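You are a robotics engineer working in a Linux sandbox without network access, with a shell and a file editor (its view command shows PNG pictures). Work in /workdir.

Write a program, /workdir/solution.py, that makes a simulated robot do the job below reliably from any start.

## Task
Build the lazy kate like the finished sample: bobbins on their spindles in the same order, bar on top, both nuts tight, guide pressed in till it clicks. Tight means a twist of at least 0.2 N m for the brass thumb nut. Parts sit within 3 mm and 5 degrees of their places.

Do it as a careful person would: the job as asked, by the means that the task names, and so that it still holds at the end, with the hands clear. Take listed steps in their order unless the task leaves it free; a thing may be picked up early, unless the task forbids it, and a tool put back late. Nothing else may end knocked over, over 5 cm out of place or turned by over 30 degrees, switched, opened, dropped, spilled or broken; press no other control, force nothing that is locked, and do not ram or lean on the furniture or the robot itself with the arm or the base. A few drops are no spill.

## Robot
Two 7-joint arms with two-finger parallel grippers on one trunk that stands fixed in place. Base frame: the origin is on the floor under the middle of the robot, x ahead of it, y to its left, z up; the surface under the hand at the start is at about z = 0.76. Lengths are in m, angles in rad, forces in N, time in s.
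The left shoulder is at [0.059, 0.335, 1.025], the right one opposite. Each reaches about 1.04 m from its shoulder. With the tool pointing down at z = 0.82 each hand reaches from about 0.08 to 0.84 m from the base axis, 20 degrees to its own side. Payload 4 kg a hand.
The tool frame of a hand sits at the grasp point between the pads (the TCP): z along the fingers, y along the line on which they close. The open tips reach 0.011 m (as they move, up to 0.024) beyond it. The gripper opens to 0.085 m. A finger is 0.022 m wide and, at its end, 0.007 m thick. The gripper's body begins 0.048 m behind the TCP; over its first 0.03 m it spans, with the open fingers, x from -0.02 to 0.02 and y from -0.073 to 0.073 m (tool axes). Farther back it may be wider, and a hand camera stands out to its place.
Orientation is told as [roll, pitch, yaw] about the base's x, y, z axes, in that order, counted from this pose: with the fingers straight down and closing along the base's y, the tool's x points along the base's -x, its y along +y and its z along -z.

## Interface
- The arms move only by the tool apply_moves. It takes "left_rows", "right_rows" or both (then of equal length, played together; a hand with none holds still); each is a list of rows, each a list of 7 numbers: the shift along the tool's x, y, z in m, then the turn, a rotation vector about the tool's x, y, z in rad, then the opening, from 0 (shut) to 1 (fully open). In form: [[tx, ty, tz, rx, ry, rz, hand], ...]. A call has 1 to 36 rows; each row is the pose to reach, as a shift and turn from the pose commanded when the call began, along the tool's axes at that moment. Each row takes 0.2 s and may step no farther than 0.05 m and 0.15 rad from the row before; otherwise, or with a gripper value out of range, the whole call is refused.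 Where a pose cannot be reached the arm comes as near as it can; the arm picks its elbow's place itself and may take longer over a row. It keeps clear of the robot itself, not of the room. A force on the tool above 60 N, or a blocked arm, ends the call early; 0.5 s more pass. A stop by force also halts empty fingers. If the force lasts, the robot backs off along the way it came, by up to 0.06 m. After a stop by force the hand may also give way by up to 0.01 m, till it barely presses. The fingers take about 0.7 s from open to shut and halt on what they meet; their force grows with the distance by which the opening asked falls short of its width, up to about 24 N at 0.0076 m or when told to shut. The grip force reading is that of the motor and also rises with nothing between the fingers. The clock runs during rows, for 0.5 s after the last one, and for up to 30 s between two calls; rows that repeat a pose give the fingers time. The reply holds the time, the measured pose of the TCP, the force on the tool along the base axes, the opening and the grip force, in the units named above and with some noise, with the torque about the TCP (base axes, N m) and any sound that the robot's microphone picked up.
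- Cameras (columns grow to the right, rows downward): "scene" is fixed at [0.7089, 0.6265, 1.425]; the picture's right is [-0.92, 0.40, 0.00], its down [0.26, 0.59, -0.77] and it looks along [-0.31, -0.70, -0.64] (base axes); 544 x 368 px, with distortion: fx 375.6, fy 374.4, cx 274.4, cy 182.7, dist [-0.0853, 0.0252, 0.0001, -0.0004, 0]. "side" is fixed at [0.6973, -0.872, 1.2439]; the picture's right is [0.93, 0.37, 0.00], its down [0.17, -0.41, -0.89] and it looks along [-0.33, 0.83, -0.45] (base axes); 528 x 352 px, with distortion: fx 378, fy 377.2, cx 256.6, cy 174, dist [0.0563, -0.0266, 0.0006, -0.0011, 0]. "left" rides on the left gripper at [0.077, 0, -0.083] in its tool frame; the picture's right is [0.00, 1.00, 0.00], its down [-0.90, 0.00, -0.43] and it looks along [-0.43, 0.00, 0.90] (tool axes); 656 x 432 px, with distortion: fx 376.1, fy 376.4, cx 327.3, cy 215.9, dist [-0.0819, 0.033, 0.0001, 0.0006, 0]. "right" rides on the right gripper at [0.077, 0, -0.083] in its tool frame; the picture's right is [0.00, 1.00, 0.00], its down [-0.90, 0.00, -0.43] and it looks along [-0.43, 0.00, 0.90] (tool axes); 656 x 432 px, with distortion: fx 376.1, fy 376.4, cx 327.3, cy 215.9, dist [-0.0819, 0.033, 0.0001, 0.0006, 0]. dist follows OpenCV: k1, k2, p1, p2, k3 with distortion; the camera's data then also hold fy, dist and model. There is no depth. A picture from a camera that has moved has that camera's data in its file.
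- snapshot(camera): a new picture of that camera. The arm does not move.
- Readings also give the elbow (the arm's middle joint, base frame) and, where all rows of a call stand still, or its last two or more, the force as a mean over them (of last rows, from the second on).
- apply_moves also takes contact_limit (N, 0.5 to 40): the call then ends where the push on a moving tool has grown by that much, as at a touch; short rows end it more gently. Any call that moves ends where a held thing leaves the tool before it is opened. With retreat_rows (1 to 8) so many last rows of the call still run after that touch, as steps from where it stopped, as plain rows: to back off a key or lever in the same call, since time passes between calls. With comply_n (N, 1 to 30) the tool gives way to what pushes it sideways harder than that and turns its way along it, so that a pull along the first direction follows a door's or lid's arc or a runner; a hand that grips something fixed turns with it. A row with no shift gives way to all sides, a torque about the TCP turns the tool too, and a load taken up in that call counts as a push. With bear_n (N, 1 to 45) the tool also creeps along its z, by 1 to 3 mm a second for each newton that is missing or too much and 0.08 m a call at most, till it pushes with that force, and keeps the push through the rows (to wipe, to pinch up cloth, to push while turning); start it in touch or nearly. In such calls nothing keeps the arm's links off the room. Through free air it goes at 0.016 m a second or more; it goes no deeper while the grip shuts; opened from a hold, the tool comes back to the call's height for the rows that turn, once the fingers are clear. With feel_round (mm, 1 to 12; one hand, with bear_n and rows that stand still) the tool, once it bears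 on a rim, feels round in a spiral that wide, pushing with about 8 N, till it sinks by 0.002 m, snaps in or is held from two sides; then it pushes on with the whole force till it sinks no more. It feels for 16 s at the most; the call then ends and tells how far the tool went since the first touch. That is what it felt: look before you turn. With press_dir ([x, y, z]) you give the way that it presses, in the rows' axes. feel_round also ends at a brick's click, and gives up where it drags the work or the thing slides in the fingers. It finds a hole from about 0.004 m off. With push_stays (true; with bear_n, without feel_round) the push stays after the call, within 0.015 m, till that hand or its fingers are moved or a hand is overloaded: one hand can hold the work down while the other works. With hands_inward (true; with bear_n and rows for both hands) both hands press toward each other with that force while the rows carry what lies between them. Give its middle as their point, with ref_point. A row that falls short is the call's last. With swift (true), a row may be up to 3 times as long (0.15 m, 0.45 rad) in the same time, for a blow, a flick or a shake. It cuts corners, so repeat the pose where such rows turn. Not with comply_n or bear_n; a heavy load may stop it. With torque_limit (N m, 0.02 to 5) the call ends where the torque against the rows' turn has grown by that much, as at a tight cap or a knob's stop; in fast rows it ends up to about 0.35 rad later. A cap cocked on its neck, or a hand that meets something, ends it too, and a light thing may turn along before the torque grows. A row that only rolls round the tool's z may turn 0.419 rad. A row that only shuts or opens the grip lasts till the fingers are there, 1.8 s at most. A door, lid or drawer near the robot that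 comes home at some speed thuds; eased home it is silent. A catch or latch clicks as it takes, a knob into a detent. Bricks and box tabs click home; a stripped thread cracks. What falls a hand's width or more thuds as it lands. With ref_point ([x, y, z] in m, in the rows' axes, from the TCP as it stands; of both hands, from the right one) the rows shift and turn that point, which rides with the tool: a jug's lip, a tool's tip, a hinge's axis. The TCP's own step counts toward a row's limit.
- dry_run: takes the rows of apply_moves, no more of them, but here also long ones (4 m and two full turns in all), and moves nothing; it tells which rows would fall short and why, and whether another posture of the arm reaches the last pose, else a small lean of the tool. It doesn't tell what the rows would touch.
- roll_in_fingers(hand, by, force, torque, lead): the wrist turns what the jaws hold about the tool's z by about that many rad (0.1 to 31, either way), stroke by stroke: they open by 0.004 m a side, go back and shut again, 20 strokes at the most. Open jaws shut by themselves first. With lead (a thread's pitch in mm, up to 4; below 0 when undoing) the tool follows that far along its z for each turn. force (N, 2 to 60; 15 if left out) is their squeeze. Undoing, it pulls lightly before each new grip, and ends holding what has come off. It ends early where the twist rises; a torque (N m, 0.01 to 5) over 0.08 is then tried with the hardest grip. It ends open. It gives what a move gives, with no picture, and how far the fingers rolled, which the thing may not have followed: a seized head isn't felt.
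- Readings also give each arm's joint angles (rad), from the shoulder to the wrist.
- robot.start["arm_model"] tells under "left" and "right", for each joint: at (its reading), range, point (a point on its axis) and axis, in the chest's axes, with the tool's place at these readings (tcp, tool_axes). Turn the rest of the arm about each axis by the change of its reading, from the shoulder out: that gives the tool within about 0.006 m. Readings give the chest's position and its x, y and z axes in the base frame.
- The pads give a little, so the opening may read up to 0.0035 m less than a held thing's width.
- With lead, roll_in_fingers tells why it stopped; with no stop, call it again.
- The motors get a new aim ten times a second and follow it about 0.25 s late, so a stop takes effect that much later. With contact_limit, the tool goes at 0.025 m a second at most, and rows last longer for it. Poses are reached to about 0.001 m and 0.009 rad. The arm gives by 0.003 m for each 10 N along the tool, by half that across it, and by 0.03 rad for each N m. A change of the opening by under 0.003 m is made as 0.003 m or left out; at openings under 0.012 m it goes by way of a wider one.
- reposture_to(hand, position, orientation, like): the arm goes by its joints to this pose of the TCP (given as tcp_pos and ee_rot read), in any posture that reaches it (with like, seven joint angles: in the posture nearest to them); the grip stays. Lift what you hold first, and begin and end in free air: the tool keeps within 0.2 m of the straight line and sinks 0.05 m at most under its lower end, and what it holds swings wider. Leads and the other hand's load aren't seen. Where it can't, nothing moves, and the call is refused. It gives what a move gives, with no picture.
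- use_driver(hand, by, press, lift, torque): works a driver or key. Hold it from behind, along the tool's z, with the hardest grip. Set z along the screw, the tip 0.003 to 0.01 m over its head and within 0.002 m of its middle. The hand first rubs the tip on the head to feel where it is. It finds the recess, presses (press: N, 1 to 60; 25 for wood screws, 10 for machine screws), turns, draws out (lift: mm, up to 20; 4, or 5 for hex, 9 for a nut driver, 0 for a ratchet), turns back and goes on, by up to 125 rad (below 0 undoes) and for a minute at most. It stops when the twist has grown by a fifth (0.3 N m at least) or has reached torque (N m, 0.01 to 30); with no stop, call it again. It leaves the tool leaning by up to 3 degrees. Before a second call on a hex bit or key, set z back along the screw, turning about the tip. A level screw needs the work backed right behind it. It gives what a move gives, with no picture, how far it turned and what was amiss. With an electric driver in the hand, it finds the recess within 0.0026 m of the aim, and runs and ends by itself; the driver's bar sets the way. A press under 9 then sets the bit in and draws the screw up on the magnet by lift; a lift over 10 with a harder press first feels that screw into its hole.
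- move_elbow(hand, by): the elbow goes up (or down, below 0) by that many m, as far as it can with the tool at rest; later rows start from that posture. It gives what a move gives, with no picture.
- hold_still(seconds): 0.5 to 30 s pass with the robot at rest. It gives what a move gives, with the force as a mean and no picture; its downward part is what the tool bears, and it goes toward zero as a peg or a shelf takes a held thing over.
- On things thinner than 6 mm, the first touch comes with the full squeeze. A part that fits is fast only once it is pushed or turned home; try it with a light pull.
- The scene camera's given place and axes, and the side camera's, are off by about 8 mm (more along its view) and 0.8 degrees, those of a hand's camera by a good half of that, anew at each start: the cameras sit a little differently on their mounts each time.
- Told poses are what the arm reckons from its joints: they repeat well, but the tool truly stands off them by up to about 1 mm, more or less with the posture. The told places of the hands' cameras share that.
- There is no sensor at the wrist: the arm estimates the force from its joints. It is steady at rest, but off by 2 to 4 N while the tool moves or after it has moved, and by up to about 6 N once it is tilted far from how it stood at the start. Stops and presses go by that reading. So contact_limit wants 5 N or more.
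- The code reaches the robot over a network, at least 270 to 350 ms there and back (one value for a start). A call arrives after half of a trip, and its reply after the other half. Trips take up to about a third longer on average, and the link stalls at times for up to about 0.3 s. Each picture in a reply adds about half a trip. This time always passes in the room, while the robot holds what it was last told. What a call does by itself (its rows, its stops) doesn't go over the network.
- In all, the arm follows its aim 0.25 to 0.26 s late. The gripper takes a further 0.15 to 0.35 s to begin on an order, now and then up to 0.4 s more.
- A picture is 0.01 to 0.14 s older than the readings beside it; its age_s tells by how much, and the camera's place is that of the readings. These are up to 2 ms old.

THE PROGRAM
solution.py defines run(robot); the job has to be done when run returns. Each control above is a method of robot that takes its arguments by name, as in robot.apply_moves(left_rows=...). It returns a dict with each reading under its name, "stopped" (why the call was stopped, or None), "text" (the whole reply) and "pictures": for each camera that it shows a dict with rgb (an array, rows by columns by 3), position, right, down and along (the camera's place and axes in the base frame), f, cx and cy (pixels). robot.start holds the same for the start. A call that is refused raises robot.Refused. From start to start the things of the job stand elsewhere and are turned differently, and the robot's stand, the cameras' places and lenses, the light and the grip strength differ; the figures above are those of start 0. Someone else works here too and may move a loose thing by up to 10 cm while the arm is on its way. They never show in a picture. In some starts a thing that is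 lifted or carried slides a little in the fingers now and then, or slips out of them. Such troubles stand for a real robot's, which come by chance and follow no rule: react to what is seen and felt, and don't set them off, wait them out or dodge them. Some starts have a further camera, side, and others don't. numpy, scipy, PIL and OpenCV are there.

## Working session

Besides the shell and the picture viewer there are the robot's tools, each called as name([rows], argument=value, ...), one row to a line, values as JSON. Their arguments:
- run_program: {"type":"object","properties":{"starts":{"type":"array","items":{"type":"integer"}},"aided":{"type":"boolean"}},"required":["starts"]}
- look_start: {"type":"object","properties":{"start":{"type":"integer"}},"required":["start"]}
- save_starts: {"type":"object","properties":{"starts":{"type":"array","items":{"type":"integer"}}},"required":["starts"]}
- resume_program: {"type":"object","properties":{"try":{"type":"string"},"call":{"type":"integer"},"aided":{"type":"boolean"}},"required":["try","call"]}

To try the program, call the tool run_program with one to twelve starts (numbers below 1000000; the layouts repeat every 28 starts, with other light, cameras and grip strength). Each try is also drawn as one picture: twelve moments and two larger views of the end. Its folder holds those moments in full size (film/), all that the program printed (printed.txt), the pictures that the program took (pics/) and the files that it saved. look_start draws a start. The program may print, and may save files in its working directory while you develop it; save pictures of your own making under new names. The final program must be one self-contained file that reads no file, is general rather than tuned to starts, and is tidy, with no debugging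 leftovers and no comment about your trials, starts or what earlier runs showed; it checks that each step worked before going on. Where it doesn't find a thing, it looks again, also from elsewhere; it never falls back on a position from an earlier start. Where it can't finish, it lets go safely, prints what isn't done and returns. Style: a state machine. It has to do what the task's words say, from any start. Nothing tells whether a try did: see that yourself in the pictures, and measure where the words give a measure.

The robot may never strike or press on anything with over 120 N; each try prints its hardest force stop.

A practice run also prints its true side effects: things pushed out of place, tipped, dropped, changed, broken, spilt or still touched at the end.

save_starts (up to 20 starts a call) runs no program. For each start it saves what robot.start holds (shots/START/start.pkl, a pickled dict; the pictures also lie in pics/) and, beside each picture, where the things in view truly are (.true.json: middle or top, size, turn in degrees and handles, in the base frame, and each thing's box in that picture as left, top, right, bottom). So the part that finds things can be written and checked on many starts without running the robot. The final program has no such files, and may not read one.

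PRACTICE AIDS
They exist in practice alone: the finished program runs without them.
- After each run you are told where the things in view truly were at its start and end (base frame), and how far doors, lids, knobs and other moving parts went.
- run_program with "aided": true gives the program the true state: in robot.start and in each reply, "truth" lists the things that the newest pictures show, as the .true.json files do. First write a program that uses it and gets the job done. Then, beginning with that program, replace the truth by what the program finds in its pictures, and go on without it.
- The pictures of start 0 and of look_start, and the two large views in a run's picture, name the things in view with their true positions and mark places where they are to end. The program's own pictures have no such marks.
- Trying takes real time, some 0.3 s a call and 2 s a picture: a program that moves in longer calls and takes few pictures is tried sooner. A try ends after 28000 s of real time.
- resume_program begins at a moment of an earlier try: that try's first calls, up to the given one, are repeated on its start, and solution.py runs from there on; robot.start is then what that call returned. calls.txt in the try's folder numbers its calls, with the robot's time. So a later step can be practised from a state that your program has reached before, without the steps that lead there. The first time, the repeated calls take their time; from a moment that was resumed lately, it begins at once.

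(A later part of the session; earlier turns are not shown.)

```bash
cd /workdir; cat dev/p4_arm.py dev/p5_plan.py
```

```text
# ---------------------------------------------------------------- arms

NEAREST, FARTHEST = 0.28, 0.727
READY_JOINTS = [-0.3, -0.08, 0.1, 1.86, -0.2, 0.96, 0.55]
READINGS_ZERO = np.diag([-1.0, 1.0, -1.0])


class Dropped(StepFailed):
    """The held part has left the fingers."""


class Arm:
    """One arm: its readings, the pose last commanded, and moves in base coordinates."""

    def __init__(self, robot, name):
        self.robot, self.name = robot, name
        side = 1.0 if name == "left" else -1.0
        self.shoulder = np.array(robot.start["chest position"]) + [0.06, 0.335 * side, 0.0]
        self.ready = Pose(np.array([0.44, 0.45 * side, 1.10]), tool_axes(0.0, CAMERA_PITCH))
        self.side = side
        self.reading = robot.start
        self.aim, self.opening = self.pose, self.width
        self.mount_error = np.zeros(6)
        self.held = None
        self.heard = ""
        self.cramped = False

    @property
    def pose(self):
        R = Rotation.from_euler("xyz", self.reading[self.name + "_ee_rot"]).as_matrix()
        return Pose(np.array(self.reading[self.name + "_tcp_pos"]), R @ READINGS_ZERO)

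    @property
    def width(self):
        return self.reading[self.name + "_gripper_width"]

    @property
    def force(self):
        return np.array(self.reading[self.name + "_contact_force"])

    @property
    def moment(self):
        return np.array(self.reading[self.name + "_moment"])

    @property
    def gripper(self):
        return Thing("gripper", self.pose, gripper_shape(self.width))

    @property
    def wrist(self):
        """The wrist with the room that the robot keeps round it."""
        return Thing("wrist", self.pose, [rod(0.08, (-WRIST_TO_TCP - 0.07, -0.1))])

    @property
    def load(self):
        return self.held.at(compose(self.pose, self.held.pose))

    def rows(self, poses):
        hand = float(np.clip(self.opening / FULL_OPENING, 0.0, 1.0))
        p, R = self.aim
        return [[*map(float, (q.p - p) @ R), *map(float, turn_of(R.T @ q.R)), hand] for q in poses]

    def play(self, poses, **options):
        """Runs one row for each pose; tells whether a touch or a twist stopped it."""
        for i in range(0, len(poses), 36):
            chunk = poses[i:i + 36]
            self.reading = self.robot.apply_moves(**{self.name + "_rows": self.rows(chunk)}, **options)
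            stopped, short = self.reading["stopped"], "out of reach" in self.reading["text"]
            self.heard += str(self.reading.get("heard", ""))
            self.aim = self.pose if stopped or short or "bear_n" in options else chunk[-1]
            if self.held and self.opening == 0 and (
                    "left the tool" in str(stopped) or self.width < GRIP_WIDTH[self.held.kind] / 2):
                raise Dropped(f"the {self.held.kind} slipped out of the fingers")
            if short and norm(self.pose.p - chunk[-1].p) + 0.1 * norm(turn_of(self.pose.R @ chunk[-1].R.T)) > 0.004:
                self.cramped = True
                raise StepFailed(f"the {self.name} hand fell short")
            if stopped and not options:
                raise StepFailed(f"the {self.name} hand met something")
            if stopped:
                return True
        return False

    def move(self, goal, step=0.03, **options):
        return self.play(between(self.aim, goal, step, 0.1), **options)

    def travel(self, poses):
        """Goes through free air, and there draws the tracked command to what is measured."""
        self.play([*poses, poses[-1]])
        error = np.append(self.pose.p - self.aim.p, turn_of(self.pose.R @ self.aim.R.T))
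        self.aim = nudged(self.aim, error * (0.5 if norm(error[:3]) < 0.002 else 1.0))

    def settle(self, goal, point):
        """Goes to the goal and corrects until the point, which rides with the tool, stands right."""
        for _ in range(4):
            self.travel(between(self.aim, goal, 0.01, 0.05))
            if norm((to_world(self.pose, to_local(goal, point)) - point)[:2]) < 0.0004:
                break

    def bear_down(self, force, **options):
        self.play([self.aim] * 15, bear_n=force, press_dir=(-UP @ self.aim.R).tolist(), **options)

    def grip(self, opening):
        self.opening = opening
        self.play([self.aim, self.aim])

    def reposture(self):
        angles = Rotation.from_matrix(self.ready.R @ READINGS_ZERO).as_euler("xyz")
        self.reading = self.robot.reposture_to(hand=self.name, position=self.ready.p.tolist(),
                                               orientation=angles.tolist(), like=READY_JOINTS)
        self.aim, self.cramped = self.pose, False

    @property
    def is_contorted(self):
        return np.abs(np.subtract(self.reading[self.name + "_joint angles"], READY_JOINTS)).max() > 0.9

    def keep_elbow_up(self):
        if self.reading[self.name + "_elbow"][2] < 1.15 and norm(self.to_wrist(self.aim)) < 0.62:
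            self.reading = self.robot.move_elbow(hand=self.name, by=0.2)

    def look(self):
        picture = self.robot.snapshot(camera=self.name)["pictures"][self.name]
        return View(picture, self.mount_error, self.gripper)

    def can_follow(self, poses):
        rows = self.rows(poses[::-(len(poses) // 36 + 1)][::-1])
        return "would fall short" not in self.robot.dry_run(**{self.name + "_rows": rows})["text"]

    def to_wrist(self, pose):
        return pose.p - WRIST_TO_TCP * pose.R[:, 2] - self.shoulder

    def wrist_angles(self, pose):
        """Bend of the wrist and twist of the hand for this pose, with the elbow straight up."""
        reach, line = norm(self.to_wrist(pose)), unit(self.to_wrist(pose))
        hinge = unit(np.cross(UP, line))
        cosine = (reach ** 2 + FOREARM ** 2 - UPPER_ARM ** 2) / (2 * reach * FOREARM)
        forearm = turn(hinge * np.arccos(np.clip(cosine, -1.0, 1.0))) @ line
        y, z = pose.R[:, 1], pose.R[:, 2]
        bend = np.arccos(np.clip(forearm @ z, -1.0, 1.0))
        carried = turn(unit(np.cross(forearm, z)) * bend) @ hinge
        return bend, np.arctan2(np.cross(carried, -y) @ z, -carried @ y)

    def strain(self, pose):
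        """How awkward the pose is for this arm; inf where it is out of reach."""
        reach = norm(self.to_wrist(pose))
        if not NEAREST <= reach <= FARTHEST:
            return np.inf
        bend, twist = self.wrist_angles(pose)
        if bend > 1.85 or abs(twist) > 2.6:
            return np.inf
        near_trunk = max(0.0, 0.4 - reach) + max(0.0, 0.3 - norm((self.shoulder + self.to_wrist(pose))[:2]))
        return 0.12 * twist ** 2 + 15 * max(0.0, reach - 0.67) + 100 * max(0.0, reach - 0.71) + 12 * near_trunk

    def within_reach(self, pose, margin=0.0):
        """The pose, shifted level towards or away from the shoulder as far as that is needed."""
        wrist = self.to_wrist(pose)
        level = np.sqrt(max(np.clip(norm(wrist), NEAREST + margin, FARTHEST - margin) ** 2 - wrist[2] ** 2, 0.0))
        return shifted(pose, (level - norm(wrist[:2])) * heading(bearing(wrist)))


def view_pose(target, azimuth, tilt, distance, lead=0.17):
    """Tool pose whose camera has the target at that distance, by the angle lead above its axis."""
    R, slope = tool_axes(azimuth, tilt), tilt - CAMERA_PITCH + lead
    sight = np.sin(slope) * heading(azimuth) - np.cos(slope) * UP
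    return Pose(target - distance * sight - R @ CAMERA_PLACE, R)


# ---------------------------------------------------------------- planning

Plan = namedtuple("Plan", "cost arm part_pose opening grasp seated")
GRIP_WIDTH = {"spindle": 0.010, "bobbin": 0.052, "bar": 0.026, "nut": 0.0265, "guide": 0.019}
ENTRY = {"spindle": 0.020, "bobbin": 0.128, "bar": 0.027, "nut": 0.007, "guide": 0.016}
HOVER = 0.007
APPROACH = 0.07
STROKE_STEP = 0.14
ALL_ROUND = np.arange(-np.pi, np.pi, np.pi / 12)
TURNED_OVER = turn([0.0, np.pi, 0.0])


@functools.lru_cache(maxsize=64)
def gripper_points(width):
    shape = gripper_shape(width)
    return np.vstack([solid.surface(0.014 if i < 6 else 0.007) for i, solid in enumerate(shape)])


def clearance(points, poses, things, enough=0.04):
    """Least distance between the things and points that ride with each of the poses."""
    cloud = np.vstack([to_world(pose, points) for pose in poses])
    least = enough
    for thing in things:
        near = cloud[norm(cloud - thing.pose.p) < thing.radius + least]
        if len(near):
            least = min(least, thing.distance(near).min())
    return least


def crowding(gap):
    return np.inf if gap < 0.0005 else 2.5 * np.exp(-gap / 0.005)


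def cheapest(options, further_cost):
    """Of (cost, option) pairs the one whose cost is least once its further cost is added."""
    best = np.inf, None
    for cost, option in sorted(options, key=lambda pair: pair[0]):
        if cost >= best[0]:
            break
        cost += further_cost(option)
        if cost < best[0]:
            best = cost, option
    return best


def is_upright(pose):
    return abs(pose.R[2, 2]) > 0.7


def lowest_point(thing):
    return min(to_world(thing.pose, solid.surface(0.01))[:, 2].min() for solid in thing.solids)


def grasp_styles(part):
    """Ways to take the part: (cost, the part's pose as counted, pinched point, azimuths, tilt)."""
    pose, kind = part.pose, part.kind
    ends = [pose] if kind in ("guide", "nut") else [pose, Pose(pose.p, pose.R @ TURNED_OVER)]
    if kind == "bar":
        pose = max(ends, key=lambda end: end.R[2, 2])
        for sign, along, tilt in itertools.product((1, -1), (0, 0.034, -0.034, 0.06, -0.06), (0.3, 0.55, 0.75, 0.95)):
            cost = 12 * abs(along) + 1.5 * (tilt - 0.3)
            yield cost, pose, to_world(pose, [0, along, 0]), [bearing(sign * pose.R[:, 1])], tilt
    elif is_upright(pose):
        pose = max(ends, key=lambda end: end.R[2, 2])
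        height = {"spindle": 0.044, "bobbin": 0.027, "guide": 0.014, "nut": 0.002}[kind]
        for tilt in (0.2, 0.35, 0.5, 0.62, 0.78):
            yield 2.5 * abs(tilt - (0.35 if kind == "nut" else 0.5)), pose, to_world(pose, height * UP), ALL_ROUND, tilt
    else:
        heights = {"spindle": (0.044, 0.02, 0.06), "bobbin": (0.025,), "guide": (0.014,), "nut": (0.002,)}[kind]
        for pose, height, sign, tilt in itertools.product(ends, heights, (1, -1), (-0.5, -0.3, 0.0, 0.3, 0.5)):
            yield 20 * abs(height - heights[0]), pose, to_world(pose, height * UP), [bearing(sign * pose.R[:, 2])], tilt


def grasp_pose(part, pinch, azimuth, tilt, floor):
    """Tool pose with the pads on the pinched point and the fingertips just clear of the floor."""
    width = GRIP_WIDTH[part.kind]
    R, tip = tool_axes(azimuth, tilt), finger_reach(width)
    shallow = pinch[2] - floor < 0.015
    pad = np.array([-0.009 * np.sin(tilt), 0.0, tip - 0.005]) if shallow else np.array([0.0, 0.0, tip - 0.018])
    p = pinch - R @ pad
    lowest = p[2] - tip * np.cos(tilt) - 0.011 * abs(np.sin(tilt))
    return Pose(p + max(0.0, floor + min(0.003, 0.15 * width) - lowest) * UP, R)


def seated_poses(kind, in_hand, seat):
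    """(cost, tool pose) for each way that the held part may be turned on its seat; the bar may lean a little."""
    if kind != "bar":
        return [(0.0, compose(turned_about(seat, seat.p, spin * UP), inverse(in_hand))) for spin in ALL_ROUND]
    underside = seat.p - 0.007 * UP
    return [(40 * abs(lean), turned_about(compose(turned_about(seat, seat.p, spin * UP), inverse(in_hand)),
                                          underside, lean * seat.R[:, 1]))
            for spin in (0.0, np.pi) for lean in (0.0, 0.025, -0.025, 0.05, -0.05, 0.075, -0.075)]


def release_opening(kind):
    return GRIP_WIDTH[kind] + (0.007 if kind == "bobbin" else 0.012)


def release_rise(kind, seated, things):
    """How far short of its seat the part is let go, for the fingers to stay clear, and their clearance."""
    points = gripper_points(release_opening(kind))
    gap = -1.0
    for rise in (0.0, 0.015, 0.03, 0.045) if kind == "bobbin" else (0.0,):
        gap = clearance(points, [shifted(seated, z * UP) for z in rise + np.arange(0, 0.08, 0.015)], things)
        if gap > 0.003:
            break
    return rise, gap


def plan_seating(arm, kind, in_hand, seat, things, present=None):
    """The cost and the best tool pose at the seat for a part held like this, with little turn from the present."""
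    def first_cost(seated):
        change = norm(turn_of(seated.R @ present.R.T)) if present else 0.0
        return arm.strain(seated) + arm.strain(shifted(seated, (ENTRY[kind] + HOVER) * UP)) + 0.5 * (change > 0.15)

    def further_cost(seated):
        rise, gap = release_rise(kind, seated, things)
        lowest = to_world(seated, gripper_points(release_opening(kind)))[:, 2].min() + rise
        return 30 * rise + crowding(gap) + (np.inf if lowest < TABLE + 0.001 else 0.0)

    return cheapest([(cost + first_cost(seated), seated) for cost, seated in seated_poses(kind, in_hand, seat)],
                    further_cost)


def plan_transfers(arms, part, seat, things):
    """Ways to take the part from where it is to the seat, the best first."""
    others = [thing for thing in things if thing is not part]
    floor, width = lowest_point(part), GRIP_WIDTH[part.kind]
    plans = []
    for arm in arms:
        for cost, part_pose, pinch, azimuths, tilt in sorted(grasp_styles(part), key=lambda style: style[0]):
            def further_cost(option):
                grasp, opening = option
                way = [shifted(grasp, z * UP) for z in np.linspace(0, APPROACH, 6)]
                points = gripper_points(opening)
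                scrapes = to_world(grasp, points)[:, 2].min() < TABLE
                return np.inf if scrapes else crowding(clearance(points, way, others))

            if len(plans) >= 3 and cost > sorted(plan.cost for plan in plans)[2]:
                break
            grasps = [grasp_pose(part, pinch, azimuth, tilt, floor) for azimuth in azimuths]
            strains = [arm.strain(grasp) + arm.strain(shifted(grasp, APPROACH * UP)) for grasp in grasps]
            taking, best = cheapest([(strain + extra, (grasp, width + margin)) for grasp, strain in zip(grasps, strains)
                                     for margin, extra in ((0.02, 0.0), (0.009, 0.5))], further_cost)
            if best is not None:
                seating, seated = plan_seating(arm, part.kind, compose(inverse(best[0]), part_pose), seat, others)
                if seated is not None:
                    plans.append(Plan(cost + taking + seating, arm, part_pose, best[1], best[0], seated))
    return sorted(plans, key=lambda plan: plan.cost)


def plan_stroke(arm, nut, things):
    """The longest run of tool poses, clockwise round the nut, in which the hand can turn it."""
    points, floor = gripper_points(release_opening("nut")), lowest_point(nut)
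    ahead, best = bearing(nut.pose.p - arm.shoulder), []
    for tilt in (0.25, 0.35, 0.45, 0.55):
        poses = [grasp_pose(nut, nut.pose.p + 0.002 * UP, ahead + aside, tilt, floor)
                 for aside in np.arange(1.4, -1.41, -STROKE_STEP)]
        free = [arm.strain(shifted(pose, 0.04 * UP)) < 1.0 and clearance(points, [pose], things) > 0.0015
                for pose in poses]
        for is_free, group in itertools.groupby(zip(free, poses), key=lambda pair: pair[0]):
            stroke = [pose for _, pose in group]
            if is_free and len(stroke) > len(best) + 1:
                best = stroke
    return best


def plan_route(arm, goal, things):
    """Poses that lead up, across and down to the goal, as low as leaves room to spare; none if there is no way."""
    start = arm.aim
    points = gripper_points(round(max(arm.width, arm.opening), 3))
    if arm.held:
        points = np.vstack([points, *[to_world(arm.held.pose, s.surface(0.007)) for s in arm.held.solids]])
    at_ends = min(clearance(points, [pose], things, 0.012) for pose in (start, goal)) - 0.002
    twists = [arm.wrist_angles(pose)[1] for pose in (start, goal)]
    margin = np.clip(min(min(FARTHEST - reach, reach - NEAREST)
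                         for reach in (norm(arm.to_wrist(pose)) for pose in (start, goal))), 0.0, 0.02)
    best = -np.inf, None
    for z in np.arange(max(start.p[2], goal.p[2]), 1.22, 0.02):
        tops = [Pose(at_height(pose.p, z), pose.R) for pose in (start, goal)]
        if abs(twists[0] - twists[1]) > 2.4:
            middle = (tops[0].p + tops[1].p) / 2
            tops.insert(1, Pose(middle, tool_axes(bearing(middle - arm.shoulder), 0.6)))
        tops = [arm.within_reach(pose, margin) for pose in tops]
        legs = [[arm.within_reach(pose, margin) for pose in along_route(leg, 0.016, 0.06)]
                for leg in ([start, tops[0]], tops, [tops[-1], goal])]
        spare = min(clearance(points, legs[1], things) - 0.022, clearance(points, legs[0] + legs[2], things) - at_ends)
        if spare > best[0]:
            best = spare, legs
        if spare >= 0:
            break
    return [pose for leg in best[1] for pose in leg[::-2][::-1]] if best[0] > -0.018 else []
```

```bash
cd /workdir; cat dev/p6_bench.py
```

```text
# ---------------------------------------------------------------- what stands where

Resting = namedtuple("Resting", "height outline_height axes freedom least_share")
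FLAT, UNEVEN = on_table(height=0.0007), on_table(height=0.003, lean=0.03)
RESTINGS = {
    "sample": [Resting(BOARD, BOARD, UPRIGHT, FLAT, 0.45)],
    "stand": [Resting(STAND, STAND, UPRIGHT, FLAT, 0.5)],
    "bobbin": [Resting(0.049, 0.098, UPRIGHT, FLAT, 0.6), Resting(0.026, 0.026, LYING, UNEVEN, 0.55)],
    "bar": [Resting(0.007, 0.014, UPRIGHT, FLAT, 0.55), Resting(0.013, 0.026, LYING, UNEVEN, 0.55)],
    "spindle": [Resting(0.080, 0.153, UPRIGHT, on_table(height=0.001, lean=0.015), 0.5),
                Resting(0.005, 0.005, LYING, UNEVEN, 0.7)],
    "nut": [Resting(0.008, 0.016, UPRIGHT, FLAT, 0.6)],
    "guide": [Resting(0.028, 0.056, UPRIGHT, on_table(height=0.01, lean=0.05), 0.5),
              Resting(0.044, 0.072, UPRIGHT, on_table(height=0.005, lean=0.05), 0.5),
              Resting(0.0095, 0.0095, LYING, UNEVEN, 0.55)],
}


class Seat:
    """A place on the base and the part that belongs there."""

    def __init__(self, name, kind, place):
        self.name, self.kind, self.place = name, kind, Pose(np.array(place, float), UPRIGHT)
        self.thread = None
        self.tried = self.filled = False
        self.fast = kind not in ("nut", "guide")
        self.setbacks = 0


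def overlaps(thing, others, depth):
    """Whether the thing reaches that deep into another; a spindle or the guide may stand in the stand."""
    points = np.vstack([to_world(thing.pose, solid.surface(0.01)) for solid in thing.solids])
    in_stand = thing.kind in ("spindle", "guide") and is_upright(thing.pose)
    return any(other.distance(points).min() < -depth or norm(other.pose.p - thing.pose.p) < 0.008
               for other in others if not (in_stand and other.kind == "stand"))


def search(kind, wanted, views, known, area, hints, doubted, floor=TABLE):
    """Up to the wanted number of things of this kind that the views bear out, the clearest first."""
    fits, found = [], []
    for resting in RESTINGS[kind][kind == "spindle" and floor > TABLE:] if wanted else ():
        poses = candidates(kind, Pose((floor + resting.height) * UP, resting.axes), floor + resting.outline_height,
                           views, area, wanted + 7)
        for pose in [*hints, *poses]:
            if not overlaps(Thing(kind, pose), known, 0.009):
                result = fit(Thing(kind, pose), views, known, resting.freedom)
                doubts = sum(part.kind == kind and part.distance(result.pose.p) < 0.008 for part in doubted)
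                margin = result.share - resting.least_share - 0.15 * doubts
                if margin > 0 and result.witnesses >= 2:
                    fits.append(((margin + 0.1) * min(result.witnesses, 4), Thing(kind, result.pose)))
        hints, found = (), []
        for _, thing in sorted(fits, key=lambda pair: -pair[0]):
            if len(found) < wanted and not overlaps(thing, known + found, 0.004):
                found.append(thing)
        if len(found) == wanted and kind != "guide":
            break
    return found


class Bench:
    """What is known of the things on the table."""

    def __init__(self):
        self.base = None
        self.fixtures, self.loose, self.doubted = [], [], []
        sides = ("right", "middle", "left")
        self.seats = [*[Seat(f"{side} spindle", "spindle", (0, y, 0.054)) for side, y in zip(sides, SLOTS)],
                      *[Seat(f"{side} bobbin", "bobbin", (0, y, 0.049)) for side, y in zip(sides, SLOTS)],
                      Seat("top bar", "bar", (0, 0, POST + 0.007)),
                      *[Seat(f"{side} nut", "nut", (0, y, POST + 0.022 + NUT_TRAVEL)) for side, y in zip(sides[::2], STUDS)],
                      Seat("thread guide", "guide", (-GUIDE_AHEAD, 0, 0.012))]

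    def pose_of(self, seat):
        return compose(self.base.pose, seat.place)

    def things(self, without=None):
        built = [Thing(seat.kind, self.pose_of(seat)) for seat in self.seats if seat.filled and seat is not without]
        return [thing for thing in [self.base, *self.fixtures, *self.loose, *built] if thing and thing is not without]

    def open_seats(self, kind):
        return [seat for seat in self.seats if seat.kind == kind and not seat.filled]

    def fit_base(self, views, extras, freedom, reaches=(8, 4, 2, 2)):
        """Fits the base together with all that is built on it."""
        built = [solid.moved(seat.place.p) for seat in self.seats if seat.filled for solid in SHAPES[seat.kind]]
        whole = Thing("base", self.base.pose, self.base.solids + built)
        return fit(whole, views, self.fixtures + self.loose + extras, freedom, reaches)

    def glimpse_base(self, view, extras, freedom):
        """Where one view has the base, if it shows enough of it near its known place."""
        for reaches, least_share in (((5, 3, 2), 0.6), ((12, 7, 3, 2), 0.65)):
            seen = self.fit_base([view], extras, freedom, reaches)
            if seen.share > least_share and seen.points >= 40:
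                return seen.pose
        return None

    def find_base(self, views):
        poses = candidates("base", Pose((TABLE + BOARD) * UP, UPRIGHT), TABLE + BOARD, views, WORK_AREA, 5)
        shares = [max(result.share * min(1.0, result.points / 120) for result in fit_singly(Thing("base", pose), views))
                  for pose in poses]
        if max(shares, default=0.0) < 0.5:
            raise StepFailed("the base was not found")
        self.base = Thing("base", poses[np.argmax(shares)])

    def follow_base(self, views):
        """Brings the base's place up to date; it may have been nudged or moved."""
        if self.fit_base(views, [], FLAT).share < 0.5:
            self.find_base(views)
        self.base.pose = self.fit_base(views, [], FLAT).pose

    def shows_part_on(self, seat, views, extras=()):
        place = self.pose_of(seat)
        result = fit(Thing(seat.kind, place), views, [*self.things(seat), *extras],
                     on_table(0.002, 0.01, 0.003, 0.02), (8, 4, 2, 2))
        return result.share > 0.45 and norm(result.pose.p - place.p) < 0.0045

    def take_stock(self, views):
        """Finds the sample, the spindle stand and every part that is not on the base yet."""
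        before, self.fixtures, self.loose = self.fixtures, [], []
        area = (self.base.pose.p[0] + np.array([-0.27, 0.2]), WORK_AREA[1])
        board = [(middle - 0.15, middle + 0.15) for middle in self.base.pose.p[:2]]
        for kind in ("sample", "stand"):
            old = [thing for thing in before if thing.kind == kind]
            self.fixtures += search(kind, 1, views, self.things(), area, [thing.pose for thing in old], []) or old
        for kind in ("bobbin", "bar", "spindle", "nut", "guide"):
            holes = [compose(stand.pose, Pose(np.array([0, y, 0.048]), UPRIGHT))
                     for stand in self.fixtures if (stand.kind, kind) == ("stand", "spindle") for y in STAND_SLOTS]
            wanted = len(self.open_seats(kind))
            found = search(kind, wanted, views, self.things(), area, holes, self.doubted)
            on_board = search(kind, wanted - len(found), views, self.things() + found, board, [], self.doubted,
                              TABLE + BOARD)
            self.loose += found + [part for part in on_board
                                   if self.base.distance(at_height(part.pose.p, TABLE + BOARD)) < 0.003]
        for part in self.loose:
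            if part.kind == "bobbin":
                part.thread = thread_colour(part.pose, views, self.things(part))
        for seat, sample in itertools.product(self.open_seats("bobbin"), self.fixtures):
            if sample.kind == "sample" and seat.thread is None:
                rest = Thing("sample", sample.pose, sample.solids[:-len(SLOTS)])
                beside = [Thing("bobbin", compose(sample.pose, other.place))
                          for other in self.seats if other.kind == "bobbin" and other is not seat]
                seat.thread = thread_colour(compose(sample.pose, seat.place), views,
                                            self.things(sample) + [rest] + beside)

    def parts_for(self, seat):
        """The loose parts that would do for the seat; a bobbin has to match the sample's."""
        parts = [part for part in self.loose if part.kind == seat.kind]
        if seat.kind != "bobbin":
            return parts
        seats = [other for other in self.seats if other.kind == "bobbin"]
        if any(other.thread is None for other in seats):
            return []
        return [part for part in parts if part.thread is not None
                and min(seats, key=lambda other: norm(other.thread - part.thread)) is seat]


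# ---------------------------------------------------------------- parts in the hand

def between_pads(kind, in_hand):
    """The pose in the hand once the pads have centred and squared the part."""
    axis = in_hand.R[:, 1 if kind == "bar" else 2]
    return Pose(in_hand.p * [1, 0, 1], turn(np.cross(axis, unit(axis * [1, 0, 1]))) @ in_hand.R)


def pad_point(tool, kind):
    return to_world(tool, [0.0, 0.0, finger_reach(GRIP_WIDTH[kind]) - 0.015])


def in_fingers(tool, part):
    """Spread of the ways in which a held part may be off: it can slide and swing between the pads."""
    shifts, turns = tool.R * [0.003, 0.001, 0.003], tool.R * [0.01, 0.06, 0.01]
    lever = part.pose.p - pad_point(tool, part.kind)
    return np.block([[shifts, np.cross(turns.T, lever).T], [np.zeros((3, 3)), turns]])


def knowledge(part, freedom, eye, others):
    """What a view from this eye tells about the ways in which the part may be off."""
    pixel = 1 / 376
    outline = outline_of(part, eye, others, pixel)
    points = to_world(part.pose, outline.points)
    effect = np.hstack([outline.outward, np.cross(points - part.pose.p, outline.outward)]) @ freedom
    effect /= 3 * pixel * norm(points - eye)[:, None]
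    return effect.T @ effect


def plan_watch(observer, tool, part, target, eyes, things):
    """Poses for the free hand, first those that leave least doubt about the lower end of the part in the other."""
    freedom, points = in_fingers(tool, part), gripper_points(FULL_OPENING)
    known = np.eye(6) + sum(knowledge(part, freedom, eye, things) for eye in eyes)
    end = freedom[:3] + np.cross(freedom[3:].T, (lowest_point(part) - part.pose.p[2]) * UP).T
    options = []
    for azimuth, tilt, distance in itertools.product(ALL_ROUND, (0.7, 0.95, 1.2), (0.28, 0.35)):
        pose = view_pose(target, azimuth, tilt, distance)
        eye = to_world(pose, CAMERA_PLACE)
        is_new = all(norm(unit(eye - target) - unit(used - target)) > 0.4 for used in eyes)
        if is_new and observer.strain(pose) < 2.0 and clearance(points, [pose], things + [part]) > 0.03:
            gain = knowledge(part, freedom, eye, things)
            doubt = np.sqrt(np.trace(end @ np.linalg.solve(known + gain, end.T)))
            options.append((2000 * doubt + observer.strain(pose), pose))
    return [pose for _, pose in sorted(options, key=lambda pair: pair[0])]


def fit_held(part, tool, views, others):
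    """Fits the held part, if need be from starts at which it has slid or swung in the fingers."""
    best = fit(part, views, others, in_fingers(tool, part), (8, 4, 2, 2))
    if best.share < 0.6:
        pivot, least_share = pad_point(tool, part.kind), best.share + 0.12
        for drop, swing in itertools.product((0.0, 0.006, 0.013, -0.006), (0.0, 0.12, -0.12, 0.28, -0.28)):
            start = part.at(shifted(turned_about(part.pose, pivot, swing * tool.R[:, 1]), -drop * UP))
            result = fit(start, views, others, in_fingers(tool, start), (8, 4, 2, 2))
            if result.share > max(best.share, least_share):
                best = result
    return best
```

```bash
cd /workdir; cat dev/p7_task.py
```

```text
# ---------------------------------------------------------------- the job

TIGHTENING_TORQUE, PRESSING_FORCE = 0.35, 30
LEAST_DEPTH = {"spindle": 0.006, "bobbin": 0.012, "bar": 0.011, "nut": 0.004, "guide": 0.006}
MOST_SETBACKS = 6


class BadHold(StepFailed):
    """The part has to be taken anew."""


class Builder:
    """The state machine: each state is a method that returns the next one."""

    def __init__(self, robot):
        self.robot = robot
        self.arms = [Arm(robot, "left"), Arm(robot, "right")]
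        self.bench = Bench()
        self.sweeps, self.fresh_views = 0, []
        self.seat = self.bench.seats[0]
        self.part = self.plan = self.trouble = None
        self.base_seen, self.retries = False, 0

    def run(self):
        state = self.get_ready
        while state:
            try:
                state = state()
            except (StepFailed, self.robot.Refused) as trouble:
                print(f"{self.seat.name}: {trouble}")
                self.trouble = trouble
                self.seat.setbacks += 1
                state = None if self.seat.setbacks > MOST_SETBACKS + 2 else self.recover
        undone = [seat.name for seat in self.bench.seats if not (seat.filled and seat.fast)]
        print("Not done: " + ", ".join(undone) if undone else "The lazy kate is built.")

    # -------- helpers

    def other(self, arm):
        return self.arms[1 - self.arms.index(arm)]

    def obstacles(self, arm):
        other = self.other(arm)
        return self.bench.things() + [other.gripper, other.wrist] + ([other.load] if other.held else [])

    def try_going(self, arm, goal):
        if norm(goal.p - arm.aim.p) + norm(turn_of(goal.R @ arm.aim.R.T)) < 0.005:
            return True
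        route = plan_route(arm, goal, self.obstacles(arm))
        if not (route and arm.can_follow(route)):
            return False
        arm.travel(route)
        arm.keep_elbow_up()
        return True

    def go(self, arm, goal):
        if not (self.try_going(arm, goal) or (self.try_going(arm, arm.ready) and self.try_going(arm, goal))):
            arm.cramped = True
            raise StepFailed(f"there is no clear way for the {arm.name} hand")

    def park(self, arm):
        if norm(arm.ready.p - arm.aim.p) > 0.02:
            self.go(arm, arm.ready)
            if arm.is_contorted:
                arm.reposture()

    def rise(self, arm, height):
        arm.travel(between(arm.aim, arm.within_reach(shifted(arm.aim, height * UP)), 0.012, 0.1))

    def look_from(self, arm, poses):
        self.park(self.other(arm))
        arm.opening = FULL_OPENING
        return [arm.look() for pose in poses if self.try_going(arm, arm.within_reach(pose, 0.02))]

    def sweep(self, middle, distances, zigzag):
        """Views from above, at these distances to each side of the middle, each time from other places."""
        shift = 0.04 * heading(2.4 * self.sweeps)[:2] * (self.sweeps > 1)
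        self.sweeps += 1
        views = []
        for arm in self.arms[::-1]:
            stops = [np.array([*(middle + shift + [zigzag * (-1) ** (i + self.sweeps), arm.side * distance]), TABLE])
                     for i, distance in enumerate(distances)]
            views += self.look_from(arm, [view_pose(stop, 0.0, 0.52, 0.41, 0.0) for stop in stops])
        return views

    def look_round_base(self, arm):
        middle = self.bench.base.pose.p - [0.016, 0.0, 0.0]
        ahead = bearing(middle - arm.shoulder)
        angles = ((0.9, 0.6, 0.17), (0.0, 0.35, 0.3), (-0.9, 0.6, 0.17), (0.0, 0.8, 0.0))
        return self.look_from(arm, [view_pose(middle, ahead + aside, tilt, 0.32, lead) for aside, tilt, lead in angles])

    def own_view(self):
        """The working hand's view, which also tells where the base stands for this hand."""
        arm, view = self.arm, self.arm.look()
        seen = self.bench.glimpse_base(view, [arm.load] if arm.held else [], on_table(0.002, 0.006, 0.0007))
        self.base_seen = seen is not None
        if seen:
            self.bench.base.pose = seen
        return view

    def side_view(self):
        """The free hand's view, tied to where the working hand has the base."""
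        arm, view = self.arm, self.other(self.arm).look()
        seen = self.bench.glimpse_base(view, [arm.gripper] + ([arm.load] if arm.held else []),
                                       on_table(0.003, 0.01, 0.0015, 0.003))
        if seen:
            view.told, view.slack = compose(compose(self.bench.base.pose, inverse(seen)), view.told), 0.0003
            self.base_seen = True
        return view

    def seated_pose(self):
        """Where the working hand has to be for the held part to sit on its seat."""
        arm, bench = self.arm, self.bench
        seated = plan_seating(arm, arm.held.kind, arm.held.pose, bench.pose_of(self.seat), bench.things(), arm.aim)[1]
        if seated is None:
            raise BadHold("the part cannot be seated as it is held")
        return seated

    def in_view(self):
        """The tool pose above the seat at which the held part stands out against the table."""
        height = ENTRY[self.seat.kind] + (0.045 if self.seat.kind == "spindle" else 0.016)
        return self.arm.within_reach(shifted(self.seated_pose(), height * UP))

    def locate_held(self):
        """Measures how the part sits in the fingers, as its own hand and, from two or three sides, the free one see it."""
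        arm, observer, part = self.arm, self.other(self.arm), self.arm.load
        things, target = self.bench.things() + [arm.gripper], (part.pose.p + self.bench.pose_of(self.seat).p) / 2
        wrists = [arm.wrist, arm.wrist.at(self.seated_pose())]
        views, observer.opening = [self.own_view()], FULL_OPENING
        for looks in range(3):
            poses = plan_watch(observer, arm.pose, part, target, [view.camera.p for view in views], things + wrists)
            if any(self.try_going(observer, pose) for pose in poses[:12]):
                views.append(self.side_view())
            if looks:
                result = fit_held(part, arm.pose, views, things)
                if self.base_seen and result.share > 0.55:
                    break
        if not self.base_seen:
            raise StepFailed("the base is not where it was")
        if result.share > 0.4:
            arm.held.pose = compose(inverse(arm.pose), result.pose)

    # -------- states

    def get_ready(self):
        for arm in self.arms:
            arm.move(Pose(at_height(arm.aim.p, max(1.12, arm.aim.p[2])), arm.aim.R))
            arm.reposture()
        return self.find_base

    def find_base(self):
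        self.bench.find_base(self.sweep(np.array([0.66, 0.0]), (0.2, 0.07) if self.sweeps else (0.1,), 0.0))
        return self.calibrate

    def calibrate(self):
        for arm in self.arms:
            views = self.look_round_base(arm)
            result = calibrate(arm.mount_error, self.bench.base, views)
            if result.share < 0.6 or result.witnesses < 3:
                arm.mount_error[:], self.bench.base = 0.0, None
                raise StepFailed(f"the {arm.name} camera could not be tied to the base")
            self.bench.base.pose = result.pose
            self.fresh_views += views
        return self.survey

    def survey(self):
        views = self.fresh_views or self.look_round_base(self.arm)
        self.fresh_views = []
        views += self.sweep(self.bench.base.pose.p[:2] + [-0.09, 0.04], (0.41, 0.29, 0.17, 0.05), 0.05)
        self.bench.follow_base(views)
        if self.seat.tried and not self.seat.filled:
            self.seat.filled = self.bench.shows_part_on(self.seat, views)
        self.bench.take_stock(views)
        return self.choose

    def choose(self):
        bench = self.bench
        unfinished = [seat for seat in bench.seats if not (seat.filled and seat.fast)]
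        if not unfinished:
            return self.finish
        self.seat = unfinished[0]
        if self.seat.filled:
            return self.fasten
        parts = bench.parts_for(self.seat)
        if not parts:
            raise StepFailed("the part was not found")
        plans = [(plan, part) for part in parts
                 for plan in plan_transfers(self.arms, part, bench.pose_of(self.seat), bench.things())]
        for arm in self.arms:
            if arm is not self.arm:
                self.park(arm)
        for plan, part in sorted(plans, key=lambda pair: pair[0].cost)[:10]:
            self.plan, self.part, self.arm = plan, part, plan.arm
            self.park(self.other(self.arm))
            above = [Pose(at_height(pose.p, 1.0), pose.R) for pose in (plan.grasp, plan.seated)]
            above = [self.arm.within_reach(pose, 0.01) for pose in above]
            way = [self.arm.aim, above[0], plan.grasp, above[0], above[1], plan.seated]
            if self.arm.can_follow(along_route(way, 0.1, 0.3)):
                return self.pick
        raise StepFailed("the part cannot be reached")

    def pick(self):
        arm, plan, part = self.arm, self.plan, self.part
        arm.opening = plan.opening
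        self.go(arm, shifted(plan.grasp, APPROACH * UP))
        is_round = part.kind != "bar" and is_upright(part.pose)
        freedom = on_table(0.003, 0.001 if is_round else 0.03, 0.0005, 0.003)
        result = fit(part, [arm.look()], self.bench.things(part), freedom, (10, 5, 3, 2))
        if result.share < 0.5:
            self.bench.doubted.append(part)
            raise StepFailed("the part is not where it was")
        change = compose(result.pose, inverse(part.pose))
        grasp, part.pose = compose(change, plan.grasp), result.pose
        self.plan = plan._replace(grasp=grasp, part_pose=compose(change, plan.part_pose))
        arm.settle(shifted(grasp, APPROACH * UP), grasp.p)
        if arm.move(grasp, 0.01, contact_limit=8) and norm(arm.pose.p - grasp.p) > 0.003:
            raise StepFailed("the fingers met something on the way down")
        arm.grip(0.0)
        if not -0.005 < arm.width - GRIP_WIDTH[part.kind] < 0.004:
            raise StepFailed("the fingers did not close on the part")
        arm.held = Thing(part.kind, between_pads(part.kind, compose(inverse(arm.pose), self.plan.part_pose)))
        self.bench.loose.remove(part)
        self.retries = 0
        arm.play([shifted(arm.aim, z * UP) for z in (0.003, 0.01, 0.02, 0.03, 0.045)])
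        return self.carry

    def carry(self):
        self.park(self.other(self.arm))
        self.seat.tried = True
        self.go(self.arm, self.in_view())
        return self.line_up

    def line_up(self):
        arm, kind = self.arm, self.seat.kind
        self.locate_held()
        if norm(turn_of(self.in_view().R @ arm.pose.R.T)) > 0.08:
            self.seat.setbacks += 0.25
            return self.carry if self.seat.setbacks < MOST_SETBACKS else self.recover
        seated = self.seated_pose()
        hover = shifted(seated, (ENTRY[kind] + HOVER) * UP)
        hovering = arm.held.at(compose(hover, arm.held.pose))
        arm.settle(hover, at_height(hovering.pose.p, lowest_point(hovering)))
        self.plan = self.plan._replace(seated=seated)
        return self.insert

    def insert(self):
        arm, kind, seated = self.arm, self.seat.kind, self.plan.seated
        rise = release_rise(kind, seated, self.bench.things())[0] - 0.002 * (kind == "nut")

        def is_on():
            return ENTRY[kind] - (arm.pose.p[2] - seated.p[2]) > LEAST_DEPTH[kind]

        arm.move(shifted(seated, rise * UP), 0.004, contact_limit=7)
        if not is_on() and self.seat.setbacks:
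            arm.bear_down(10, feel_round=4)
            if is_on():
                arm.move(Pose(at_height(arm.aim.p, seated.p[2] + rise), arm.aim.R), 0.004, contact_limit=7)
        if not is_on():
            arm.travel(between(arm.aim, self.in_view(), 0.006, 0.05))
            self.seat.setbacks += 0.5
            if self.seat.setbacks % 2 == 0:
                raise StepFailed("the part does not go on")
            return self.line_up
        return self.press if kind == "guide" else self.release

    def press(self):
        arm = self.arm
        arm.heard = ""
        arm.bear_down(PRESSING_FORCE)
        self.seat.fast = "snap" in arm.heard or "click" in arm.heard
        return self.release

    def release(self):
        arm = self.arm
        arm.held = None
        arm.grip(release_opening(self.seat.kind))
        self.rise(arm, 0.06)
        return self.check

    def check(self):
        bench, seat = self.bench, self.seat
        if not (bench.shows_part_on(seat, [self.own_view(), self.side_view()], [self.arm.gripper])
                or bench.shows_part_on(seat, self.look_round_base(self.arm))):
            raise StepFailed("the part does not sit in its place")
        seat.filled = True
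        return self.choose

    def fasten(self):
        if self.seat.kind != "nut":
            raise StepFailed("the guide has not clicked")
        bench, seat = self.bench, self.seat
        nut = Thing("nut", shifted(bench.pose_of(seat), -NUT_TRAVEL * UP))
        self.arm, stroke = max([(arm, plan_stroke(arm, nut, bench.things(seat))) for arm in self.arms],
                               key=lambda pair: len(pair[1]))
        arm, height, stops = self.arm, NUT_TRAVEL, 0
        if len(stroke) < 3:
            raise StepFailed("there is no room to turn the nut")
        self.park(self.other(arm))
        arm.opening = release_opening("nut")
        self.go(arm, shifted(stroke[0], 0.04 * UP))
        arm.settle(shifted(stroke[0], (height + 0.02) * UP), nut.pose.p)
        arm.move(shifted(stroke[0], height * UP), 0.01)
        turned = 0.0
        while stops < 2:
            if turned > 2.5 * 2 * np.pi * NUT_TRAVEL / THREAD_PITCH:
                raise StepFailed("the nut does not get tight")
            arm.grip(0.0)
            if not -0.005 < arm.width - GRIP_WIDTH["nut"] < 0.004:
                raise StepFailed("the fingers did not close on the nut")
            heights = np.maximum(height - np.arange(len(stroke)) * STROKE_STEP * THREAD_PITCH / (2 * np.pi), 0.0)
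            before = arm.pose
            stopped = arm.play([shifted(pose, z * UP) for pose, z in zip(stroke, heights)][1:],
                               torque_limit=TIGHTENING_TORQUE)
            angle = norm(turn_of(arm.pose.R @ before.R.T))
            done = min(len(stroke) - 1, int(round(angle / STROKE_STEP)))
            turned, height = turned + angle, heights[done]
            stops = stops + 1 if stopped else 0
            arm.grip(release_opening("nut"))
            if stops < 2:
                arm.travel([shifted(pose, height * UP) for pose in stroke[done::-1]])
        self.rise(arm, 0.06)
        seat.fast, seat.place = True, shifted(seat.place, -NUT_TRAVEL * UP)
        return self.choose

    def recover(self):
        """Frees the hands and picks the way to go on."""
        for arm in self.arms:
            arm.aim = arm.pose
            if arm.held and arm.width < GRIP_WIDTH[arm.held.kind] / 2:
                arm.held = None
            if arm.opening == 0 and not arm.held:
                arm.grip(min(FULL_OPENING, arm.width + 0.012))
            if arm.aim.p[2] < 1.0:
                self.rise(arm, 0.08)
            if arm.cramped:
                arm.reposture()
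        given_up = self.seat.setbacks > MOST_SETBACKS
        if self.arm.held:
            self.retries += 1
            return self.put_back if given_up or self.retries > 2 or isinstance(self.trouble, BadHold) else self.find_again
        return self.finish if given_up else self.survey if self.bench.base else self.find_base

    def find_again(self):
        """With the part still in the hand, the free hand looks for the base."""
        self.bench.follow_base(self.look_round_base(self.other(self.arm)))
        return self.carry

    def put_back(self):
        arm = self.arm
        place = compose(self.plan.part_pose, inverse(arm.held.pose))
        if arm.strain(place) == np.inf or place.R[2, 2] > -0.3:
            place = self.plan.grasp
        self.park(self.other(arm))
        self.go(arm, arm.within_reach(shifted(place, APPROACH * UP)))
        arm.move(place, 0.005, contact_limit=7)
        arm.held = None
        return self.recover

    def finish(self):
        for arm in self.arms:
            self.park(arm)
        return None


def run(robot):
    Builder(robot).run()
```

```bash
cd /workdir; cat dev/z_log.py; cat tmp/x2.py; cat dev/lib.py; ls runs/020_start30 | head -30; wc runs/020_start30/log.txt
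```

```text
# ================================================================ development logging (not in the final file)
import pickle, time, traceback
np.set_printoptions(precision=4, suppress=True, linewidth=220)
DEV = dict(n=0, truth={}, b=None, t=0.0, calls=0)
LOGF = open('log.txt', 'w')


def log(*a):
    print('[%d %.0fs]' % (DEV['calls'], DEV['t']), *a, file=LOGF); LOGF.flush()


def mm(v):
    return '(' + ','.join('%.1f' % x for x in np.asarray(v) * 1000) + ')'


NAMES = dict(base='lazy kate base', sample='finished sample', stand='spindle stand', spindle='wooden spindle', bobbin='bobbin', bar='top bar', nut='thumb nut', guide='thread guide')


def true_of(kind, p, T=None):
    c = [t for t in (T if T is not None else DEV.get('last') or []) if NAMES[kind] in t['name']]
    return min(c, key=lambda t: norm(np.array(t['centre']) - p)) if c else None


def vs(thing, T=None):
    t = true_of(thing.kind, thing.pose.p, T)
    if not t: return 'no truth'
    p = thing.pose.p
    if thing.kind in ('base', 'sample'): p = at_height(to_world(thing.pose, [-0.0215, 0, 0]), t['centre'][2])
    if thing.kind == 'stand': p = p - 0.016 * UP
    return 'err%s tilt %s/%.1f' % (mm(p - t['centre']), t.get('tilt'), np.degrees(np.arccos(min(1, abs(thing.pose.R[2, 2])))))


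class Spy:
    def __init__(self, robot): self._r = robot
    def __getattr__(self, name):
        f = getattr(self._r, name)
        if name in ('start', 'Refused'): return f
        def call(**kw):
            out = f(**kw); DEV['calls'] += 1; DEV['t'] = out.get('t', DEV['t'])
            if name == 'snapshot':
                DEV['last'] = out.get('truth'); DEV['pic'] = out['pictures'][kw['camera']]
                DEV.setdefault('all', []).extend(out.get('truth') or [])
            elif name == 'dry_run':
                if 'fall short' in out['text']: log('   dry', out['text'][:5], out['text'].split('(', 1)[1][:90].replace(' (1 is at the shoulder)', ''))
            else:
                h = 'left' if 'left_rows' in kw or kw.get('hand') == 'left' else 'right'
                opts = {k: v for k, v in kw.items() if 'rows' not in k and k not in ('position', 'orientation', 'like', 'press_dir')}
                if out['stopped'] or out.get('heard') or 'out of reach' in out['text'] or name in ('move_elbow', 'reposture_to') and DEV['calls'] > 5 or 'bear_n' in kw or DEV.get('verbose'):
                    log('   call' if name == 'apply_moves' else '   ' + name, h, opts, 'p', out[h + '_tcp_pos'], 'F', out[h + '_contact_force'], 'M', out[h + '_moment'], 'w', out[h + '_gripper_width'], (str(out['stopped'])[:18] + str(out['stopped'])[28:60] if out['stopped'] else '') + (' TEXT ' + out['text'][:400] if 'feel_round' in kw else ''), out.get('heard') or '', 'SHORT' if 'out of reach' in out['text'] else '')
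            return out
        return call


_look = Arm.look
def look(self):
    v = _look(self); b = DEV['b']
    things = [(t.kind, tuple(t.pose)) for t in b.bench.things()]
    pickle.dump(dict(pic=dict(DEV['pic']), cam=self.name, truth=DEV['last'], read={k: x for k, x in self.reading.items() if k != 'pictures'}, err=self.mount_error.copy(), things=things,
                     arms={a.name: (tuple(a.pose), a.width, a.held and (a.held.kind, tuple(a.held.pose))) for a in b.arms}), open('snap%03d_%s_%s.pkl' % (DEV['n'], self.name, DEV['state']), 'wb'))
    v.n = DEV['n']; DEV['n'] += 1
    return v
Arm.look = look

_fit = fit
def fit(thing, views, others, freedom, reaches=(5, 3, 2)):
    r = _fit(thing, views, others, freedom, reaches)
    if DEV['state'] not in ('survey', 'find_base', 'calibrate') and not DEV.get('quiet') and (thing.kind != 'base' or r.share < 0.6 or r.points < 40 or norm(r.pose.p - thing.pose.p) > 0.003):
        log('   ' + DEV['state'], thing.kind, [v.n for v in views], 'share %.2f n%d' % (r.share, r.points), 'moved', mm(r.pose.p - thing.pose.p), vs(thing.at(r.pose), DEV.get('all', [])[::-1][:25]))
    return r

_fit_held = fit_held
def fit_held(part, tool, views, others):
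    DEV['quiet'] = True; r = _fit_held(part, tool, views, others); DEV['quiet'] = False
    log('   held', part.kind, [v.n for v in views], 'share %.2f n%d' % (r.share, r.points), 'moved', mm((r.pose.p - part.pose.p)), 'rot', (turn_of(r.pose.R @ part.pose.R.T) @ tool.R).round(3).tolist(), vs(part.at(r.pose)))
    return r

_calibrate = calibrate
def calibrate(e, base, views):
    r = _calibrate(e, base, views); log('   calib', len(views), 'share %.2f' % r.share, e, vs(base.at(r.pose), DEV.get('all', [])[::-1])); return r


class Dumper(pickle.Pickler):
    def persistent_id(self, o):
        if isinstance(o, Spy): return 'robot'
        if isinstance(o, type) and globals().get(o.__name__) is o and o.__module__ == __name__: return o.__name__
        if isinstance(o, Exception): return 'none'


def restore(b, path):
    class Loader(pickle.Unpickler):
        def persistent_load(self, k): return b.robot if k == 'robot' else None if k == 'none' else globals()[k]
    b.__dict__.update(Loader(open(path, 'rb')).load()); name = path.rsplit('/', 1)[1][10:-4]
    DEV['calls'] = int(path.rsplit('/', 1)[1][5:9]); b.get_ready = getattr(b, name)


def wrap_state(name):
    f = getattr(Builder, name)
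    def g(self):
        DEV['state'] = name; DEV['b'] = self; t0 = time.process_time()
        if name in ('choose', 'line_up', 'recover', 'insert', 'fasten', 'press'):
            for a in self.arms: a.reading = {k: v for k, v in a.reading.items() if k != 'pictures'}
            Dumper(open('state%04d_%s.pkl' % (DEV['calls'], name), 'wb')).dump({k: v for k, v in self.__dict__.items() if k != 'get_ready'})
        if name == 'survey' and not self.fresh_views: DEV['all'] = []
        if name not in ('release', 'choose', 'carry', 'line_up', 'check', 'pick', 'insert'): log(name.upper(), self.seat.name)
        try:
            nxt = f(self)
        except (StepFailed, self.robot.Refused) as e:
            log('!! FAILED', name, repr(e)[:200]); raise
        if name == 'survey':
            log('    stock', ' | '.join('%s %s' % (t.kind[:3], vs(t, DEV['all'][::-1])[3:].split(' ')[0] + ('' if is_upright(t.pose) else ' LYING')) for t in [self.bench.base] + self.bench.fixtures + self.bench.loose), [len(self.bench.parts_for(s)) for s in self.bench.seats[3:6]])
        if name == 'choose' and nxt == self.pick:
            p = self.plan; log('   plan', self.seat.name, p.arm.name, 'cost %.1f' % p.cost, 'from', self.part.pose.p, 'tilt %.2f az %.2f -> %.2f' % (np.arcsin(p.grasp.R[2, 0]), bearing(p.grasp.R[:, 0]), bearing(p.seated.R[:, 0])))
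        if name == 'insert': log('   insert ->', nxt.__name__, 'left %.1f' % (1000 * (self.arm.pose.p[2] - self.plan.seated.p[2])))
        if time.process_time() - t0 > 12: log('   cpu %.0f' % (time.process_time() - t0))
        return nxt
    g.__name__ = name
    setattr(Builder, name, g)
for _n in STATES: wrap_state(_n)


def run(robot):
    DEV['state'] = ''
    try:
        b = Builder(Spy(robot)); DEV['b'] = b
        if 'prepare' in globals(): prepare(b)
        b.run()
        log('END', [s.name for s in b.bench.seats if not (s.filled and s.fast)])
    except Exception:
        log(traceback.format_exc())
    print('.' * 10)
MOST_SETBACKS = 3
import sys,glob,pickle,time,os; sys.path.insert(0,'/workdir')
from PIL import Image
for _f in sorted(glob.glob('/workdir/dev/p[1-7]_*.py')): exec(compile(open(_f).read(),_f,'exec'))
np.set_printoptions(precision=4,suppress=True,linewidth=200)
def save(im,p='/workdir/tmp/m.png'): Image.fromarray(np.clip(im,0,255).astype(np.uint8)).save(p)
def tool_pose(r,h): return Pose(np.array(r[h+'_tcp_pos']),Rotation.from_euler('xyz',r[h+'_ee_rot']).as_matrix()@np.diag([-1.,1,-1]))
def mm(v): return '('+','.join('%.1f'%x for x in np.asarray(v)*1000)+')'
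def rundir(run): return glob.glob(f'/workdir/runs/*{run}')[-1]
def load_view(f,err=None):
    s=pickle.load(open(f,'rb')); h=s['cam']; r=s['read']
    v=View(s['pic'],s['err'] if err is None else err[h],Thing('gripper',tool_pose(r,h),gripper_shape(r[h+'_gripper_width']))); v.name=os.path.basename(f)[4:-4]; v.hand=h; v.truth=s['truth']; v.read=r
    v.things=[Thing(k,Pose(*p)) for k,p in s.get('things',[])]; v.arms=s.get('arms'); return v
def snap(run,n,err=None): return load_view(glob.glob(rundir(run)+'/snap%03d*.pkl'%n)[0],err)
def load_run(run,upto=16):
    err={'left':np.zeros(6),'right':np.zeros(6)}; T=[]
    V=[load_view(f,err) for f in sorted(glob.glob(rundir(run)+'/snap*.pkl'))[:upto]]
    for v in V:
        for t in v.truth or []:
            if not any(o['name']==t['name'] and o['centre']==t['centre'] for o in T): T.append(t)
    return V,T,err
def hands_of(v):
    out={}
    for n,(p,w,held) in v.arms.items():
        out[n]=(Thing('gripper',Pose(*p),gripper_shape(w)), held and Thing(held[0],compose(Pose(*p),Pose(*held[1]))))
    return out
def overlay(v,things,others=(),k=2,crop=None,reach=2):
    im=cv2.resize(v.rgb,None,fx=k,fy=k,interpolation=cv2.INTER_CUBIC).clip(0,255).astype(np.uint8)
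    for t in things:
        for m in match(t,[v],[x for x in [*things,*others] if x is not t],reach):
            uv=v.project(to_world(t.pose,m.outline.points)); ok=m.found&(norm(uv-m.edge)<1)
            for p,g in zip(uv,ok): cv2.circle(im,tuple(np.round(((p+.5)*k-.5)*16).astype(int)),18,(0,255,0) if g else (255,0,0),-1,cv2.LINE_AA,4)
    if crop is not None:
        c=v.project(crop[0])*k; w,h=crop[1]; im=cv2.getRectSubPix(im,(w,h),tuple(map(float,c)))
    return cv2.putText(im,v.name,(5,18),0,0.5,(0,255,0),1)
def grid(ims,cols):
    ims=list(ims)
    while len(ims)%cols: ims.append(ims[0]*0)
    return np.vstack([np.hstack(ims[i:i+cols]) for i in range(0,len(ims),cols)])
RUNS=['013_start%d'%i for i in (113,114,116,117,119,120,122,124,126,128,130,139)]
def tru(T,name): return [np.array(t['centre']) for t in T if name in t['name']]
calls.txt
film
film.png
log.txt
pics
printed.txt
snap000_right_find_base.pkl
snap001_left_find_base.pkl
snap002_left_calibrate.pkl
snap003_left_calibrate.pkl
snap004_left_calibrate.pkl
snap005_left_calibrate.pkl
snap006_right_calibrate.pkl
snap007_right_calibrate.pkl
snap008_right_calibrate.pkl
snap009_right_calibrate.pkl
snap010_right_survey.pkl
snap011_right_survey.pkl
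snap012_right_survey.pkl
snap013_right_survey.pkl
snap014_left_survey.pkl
snap015_left_survey.pkl
snap016_left_survey.pkl
snap017_left_survey.pkl
snap018_left_pick.pkl
snap019_left_line_up.pkl
snap020_right_line_up.pkl
snap021_right_line_up.pkl
snap022_left_line_up.pkl
snap023_right_line_up.pkl
  144  2117 13748 runs/020_start30/log.txt
```

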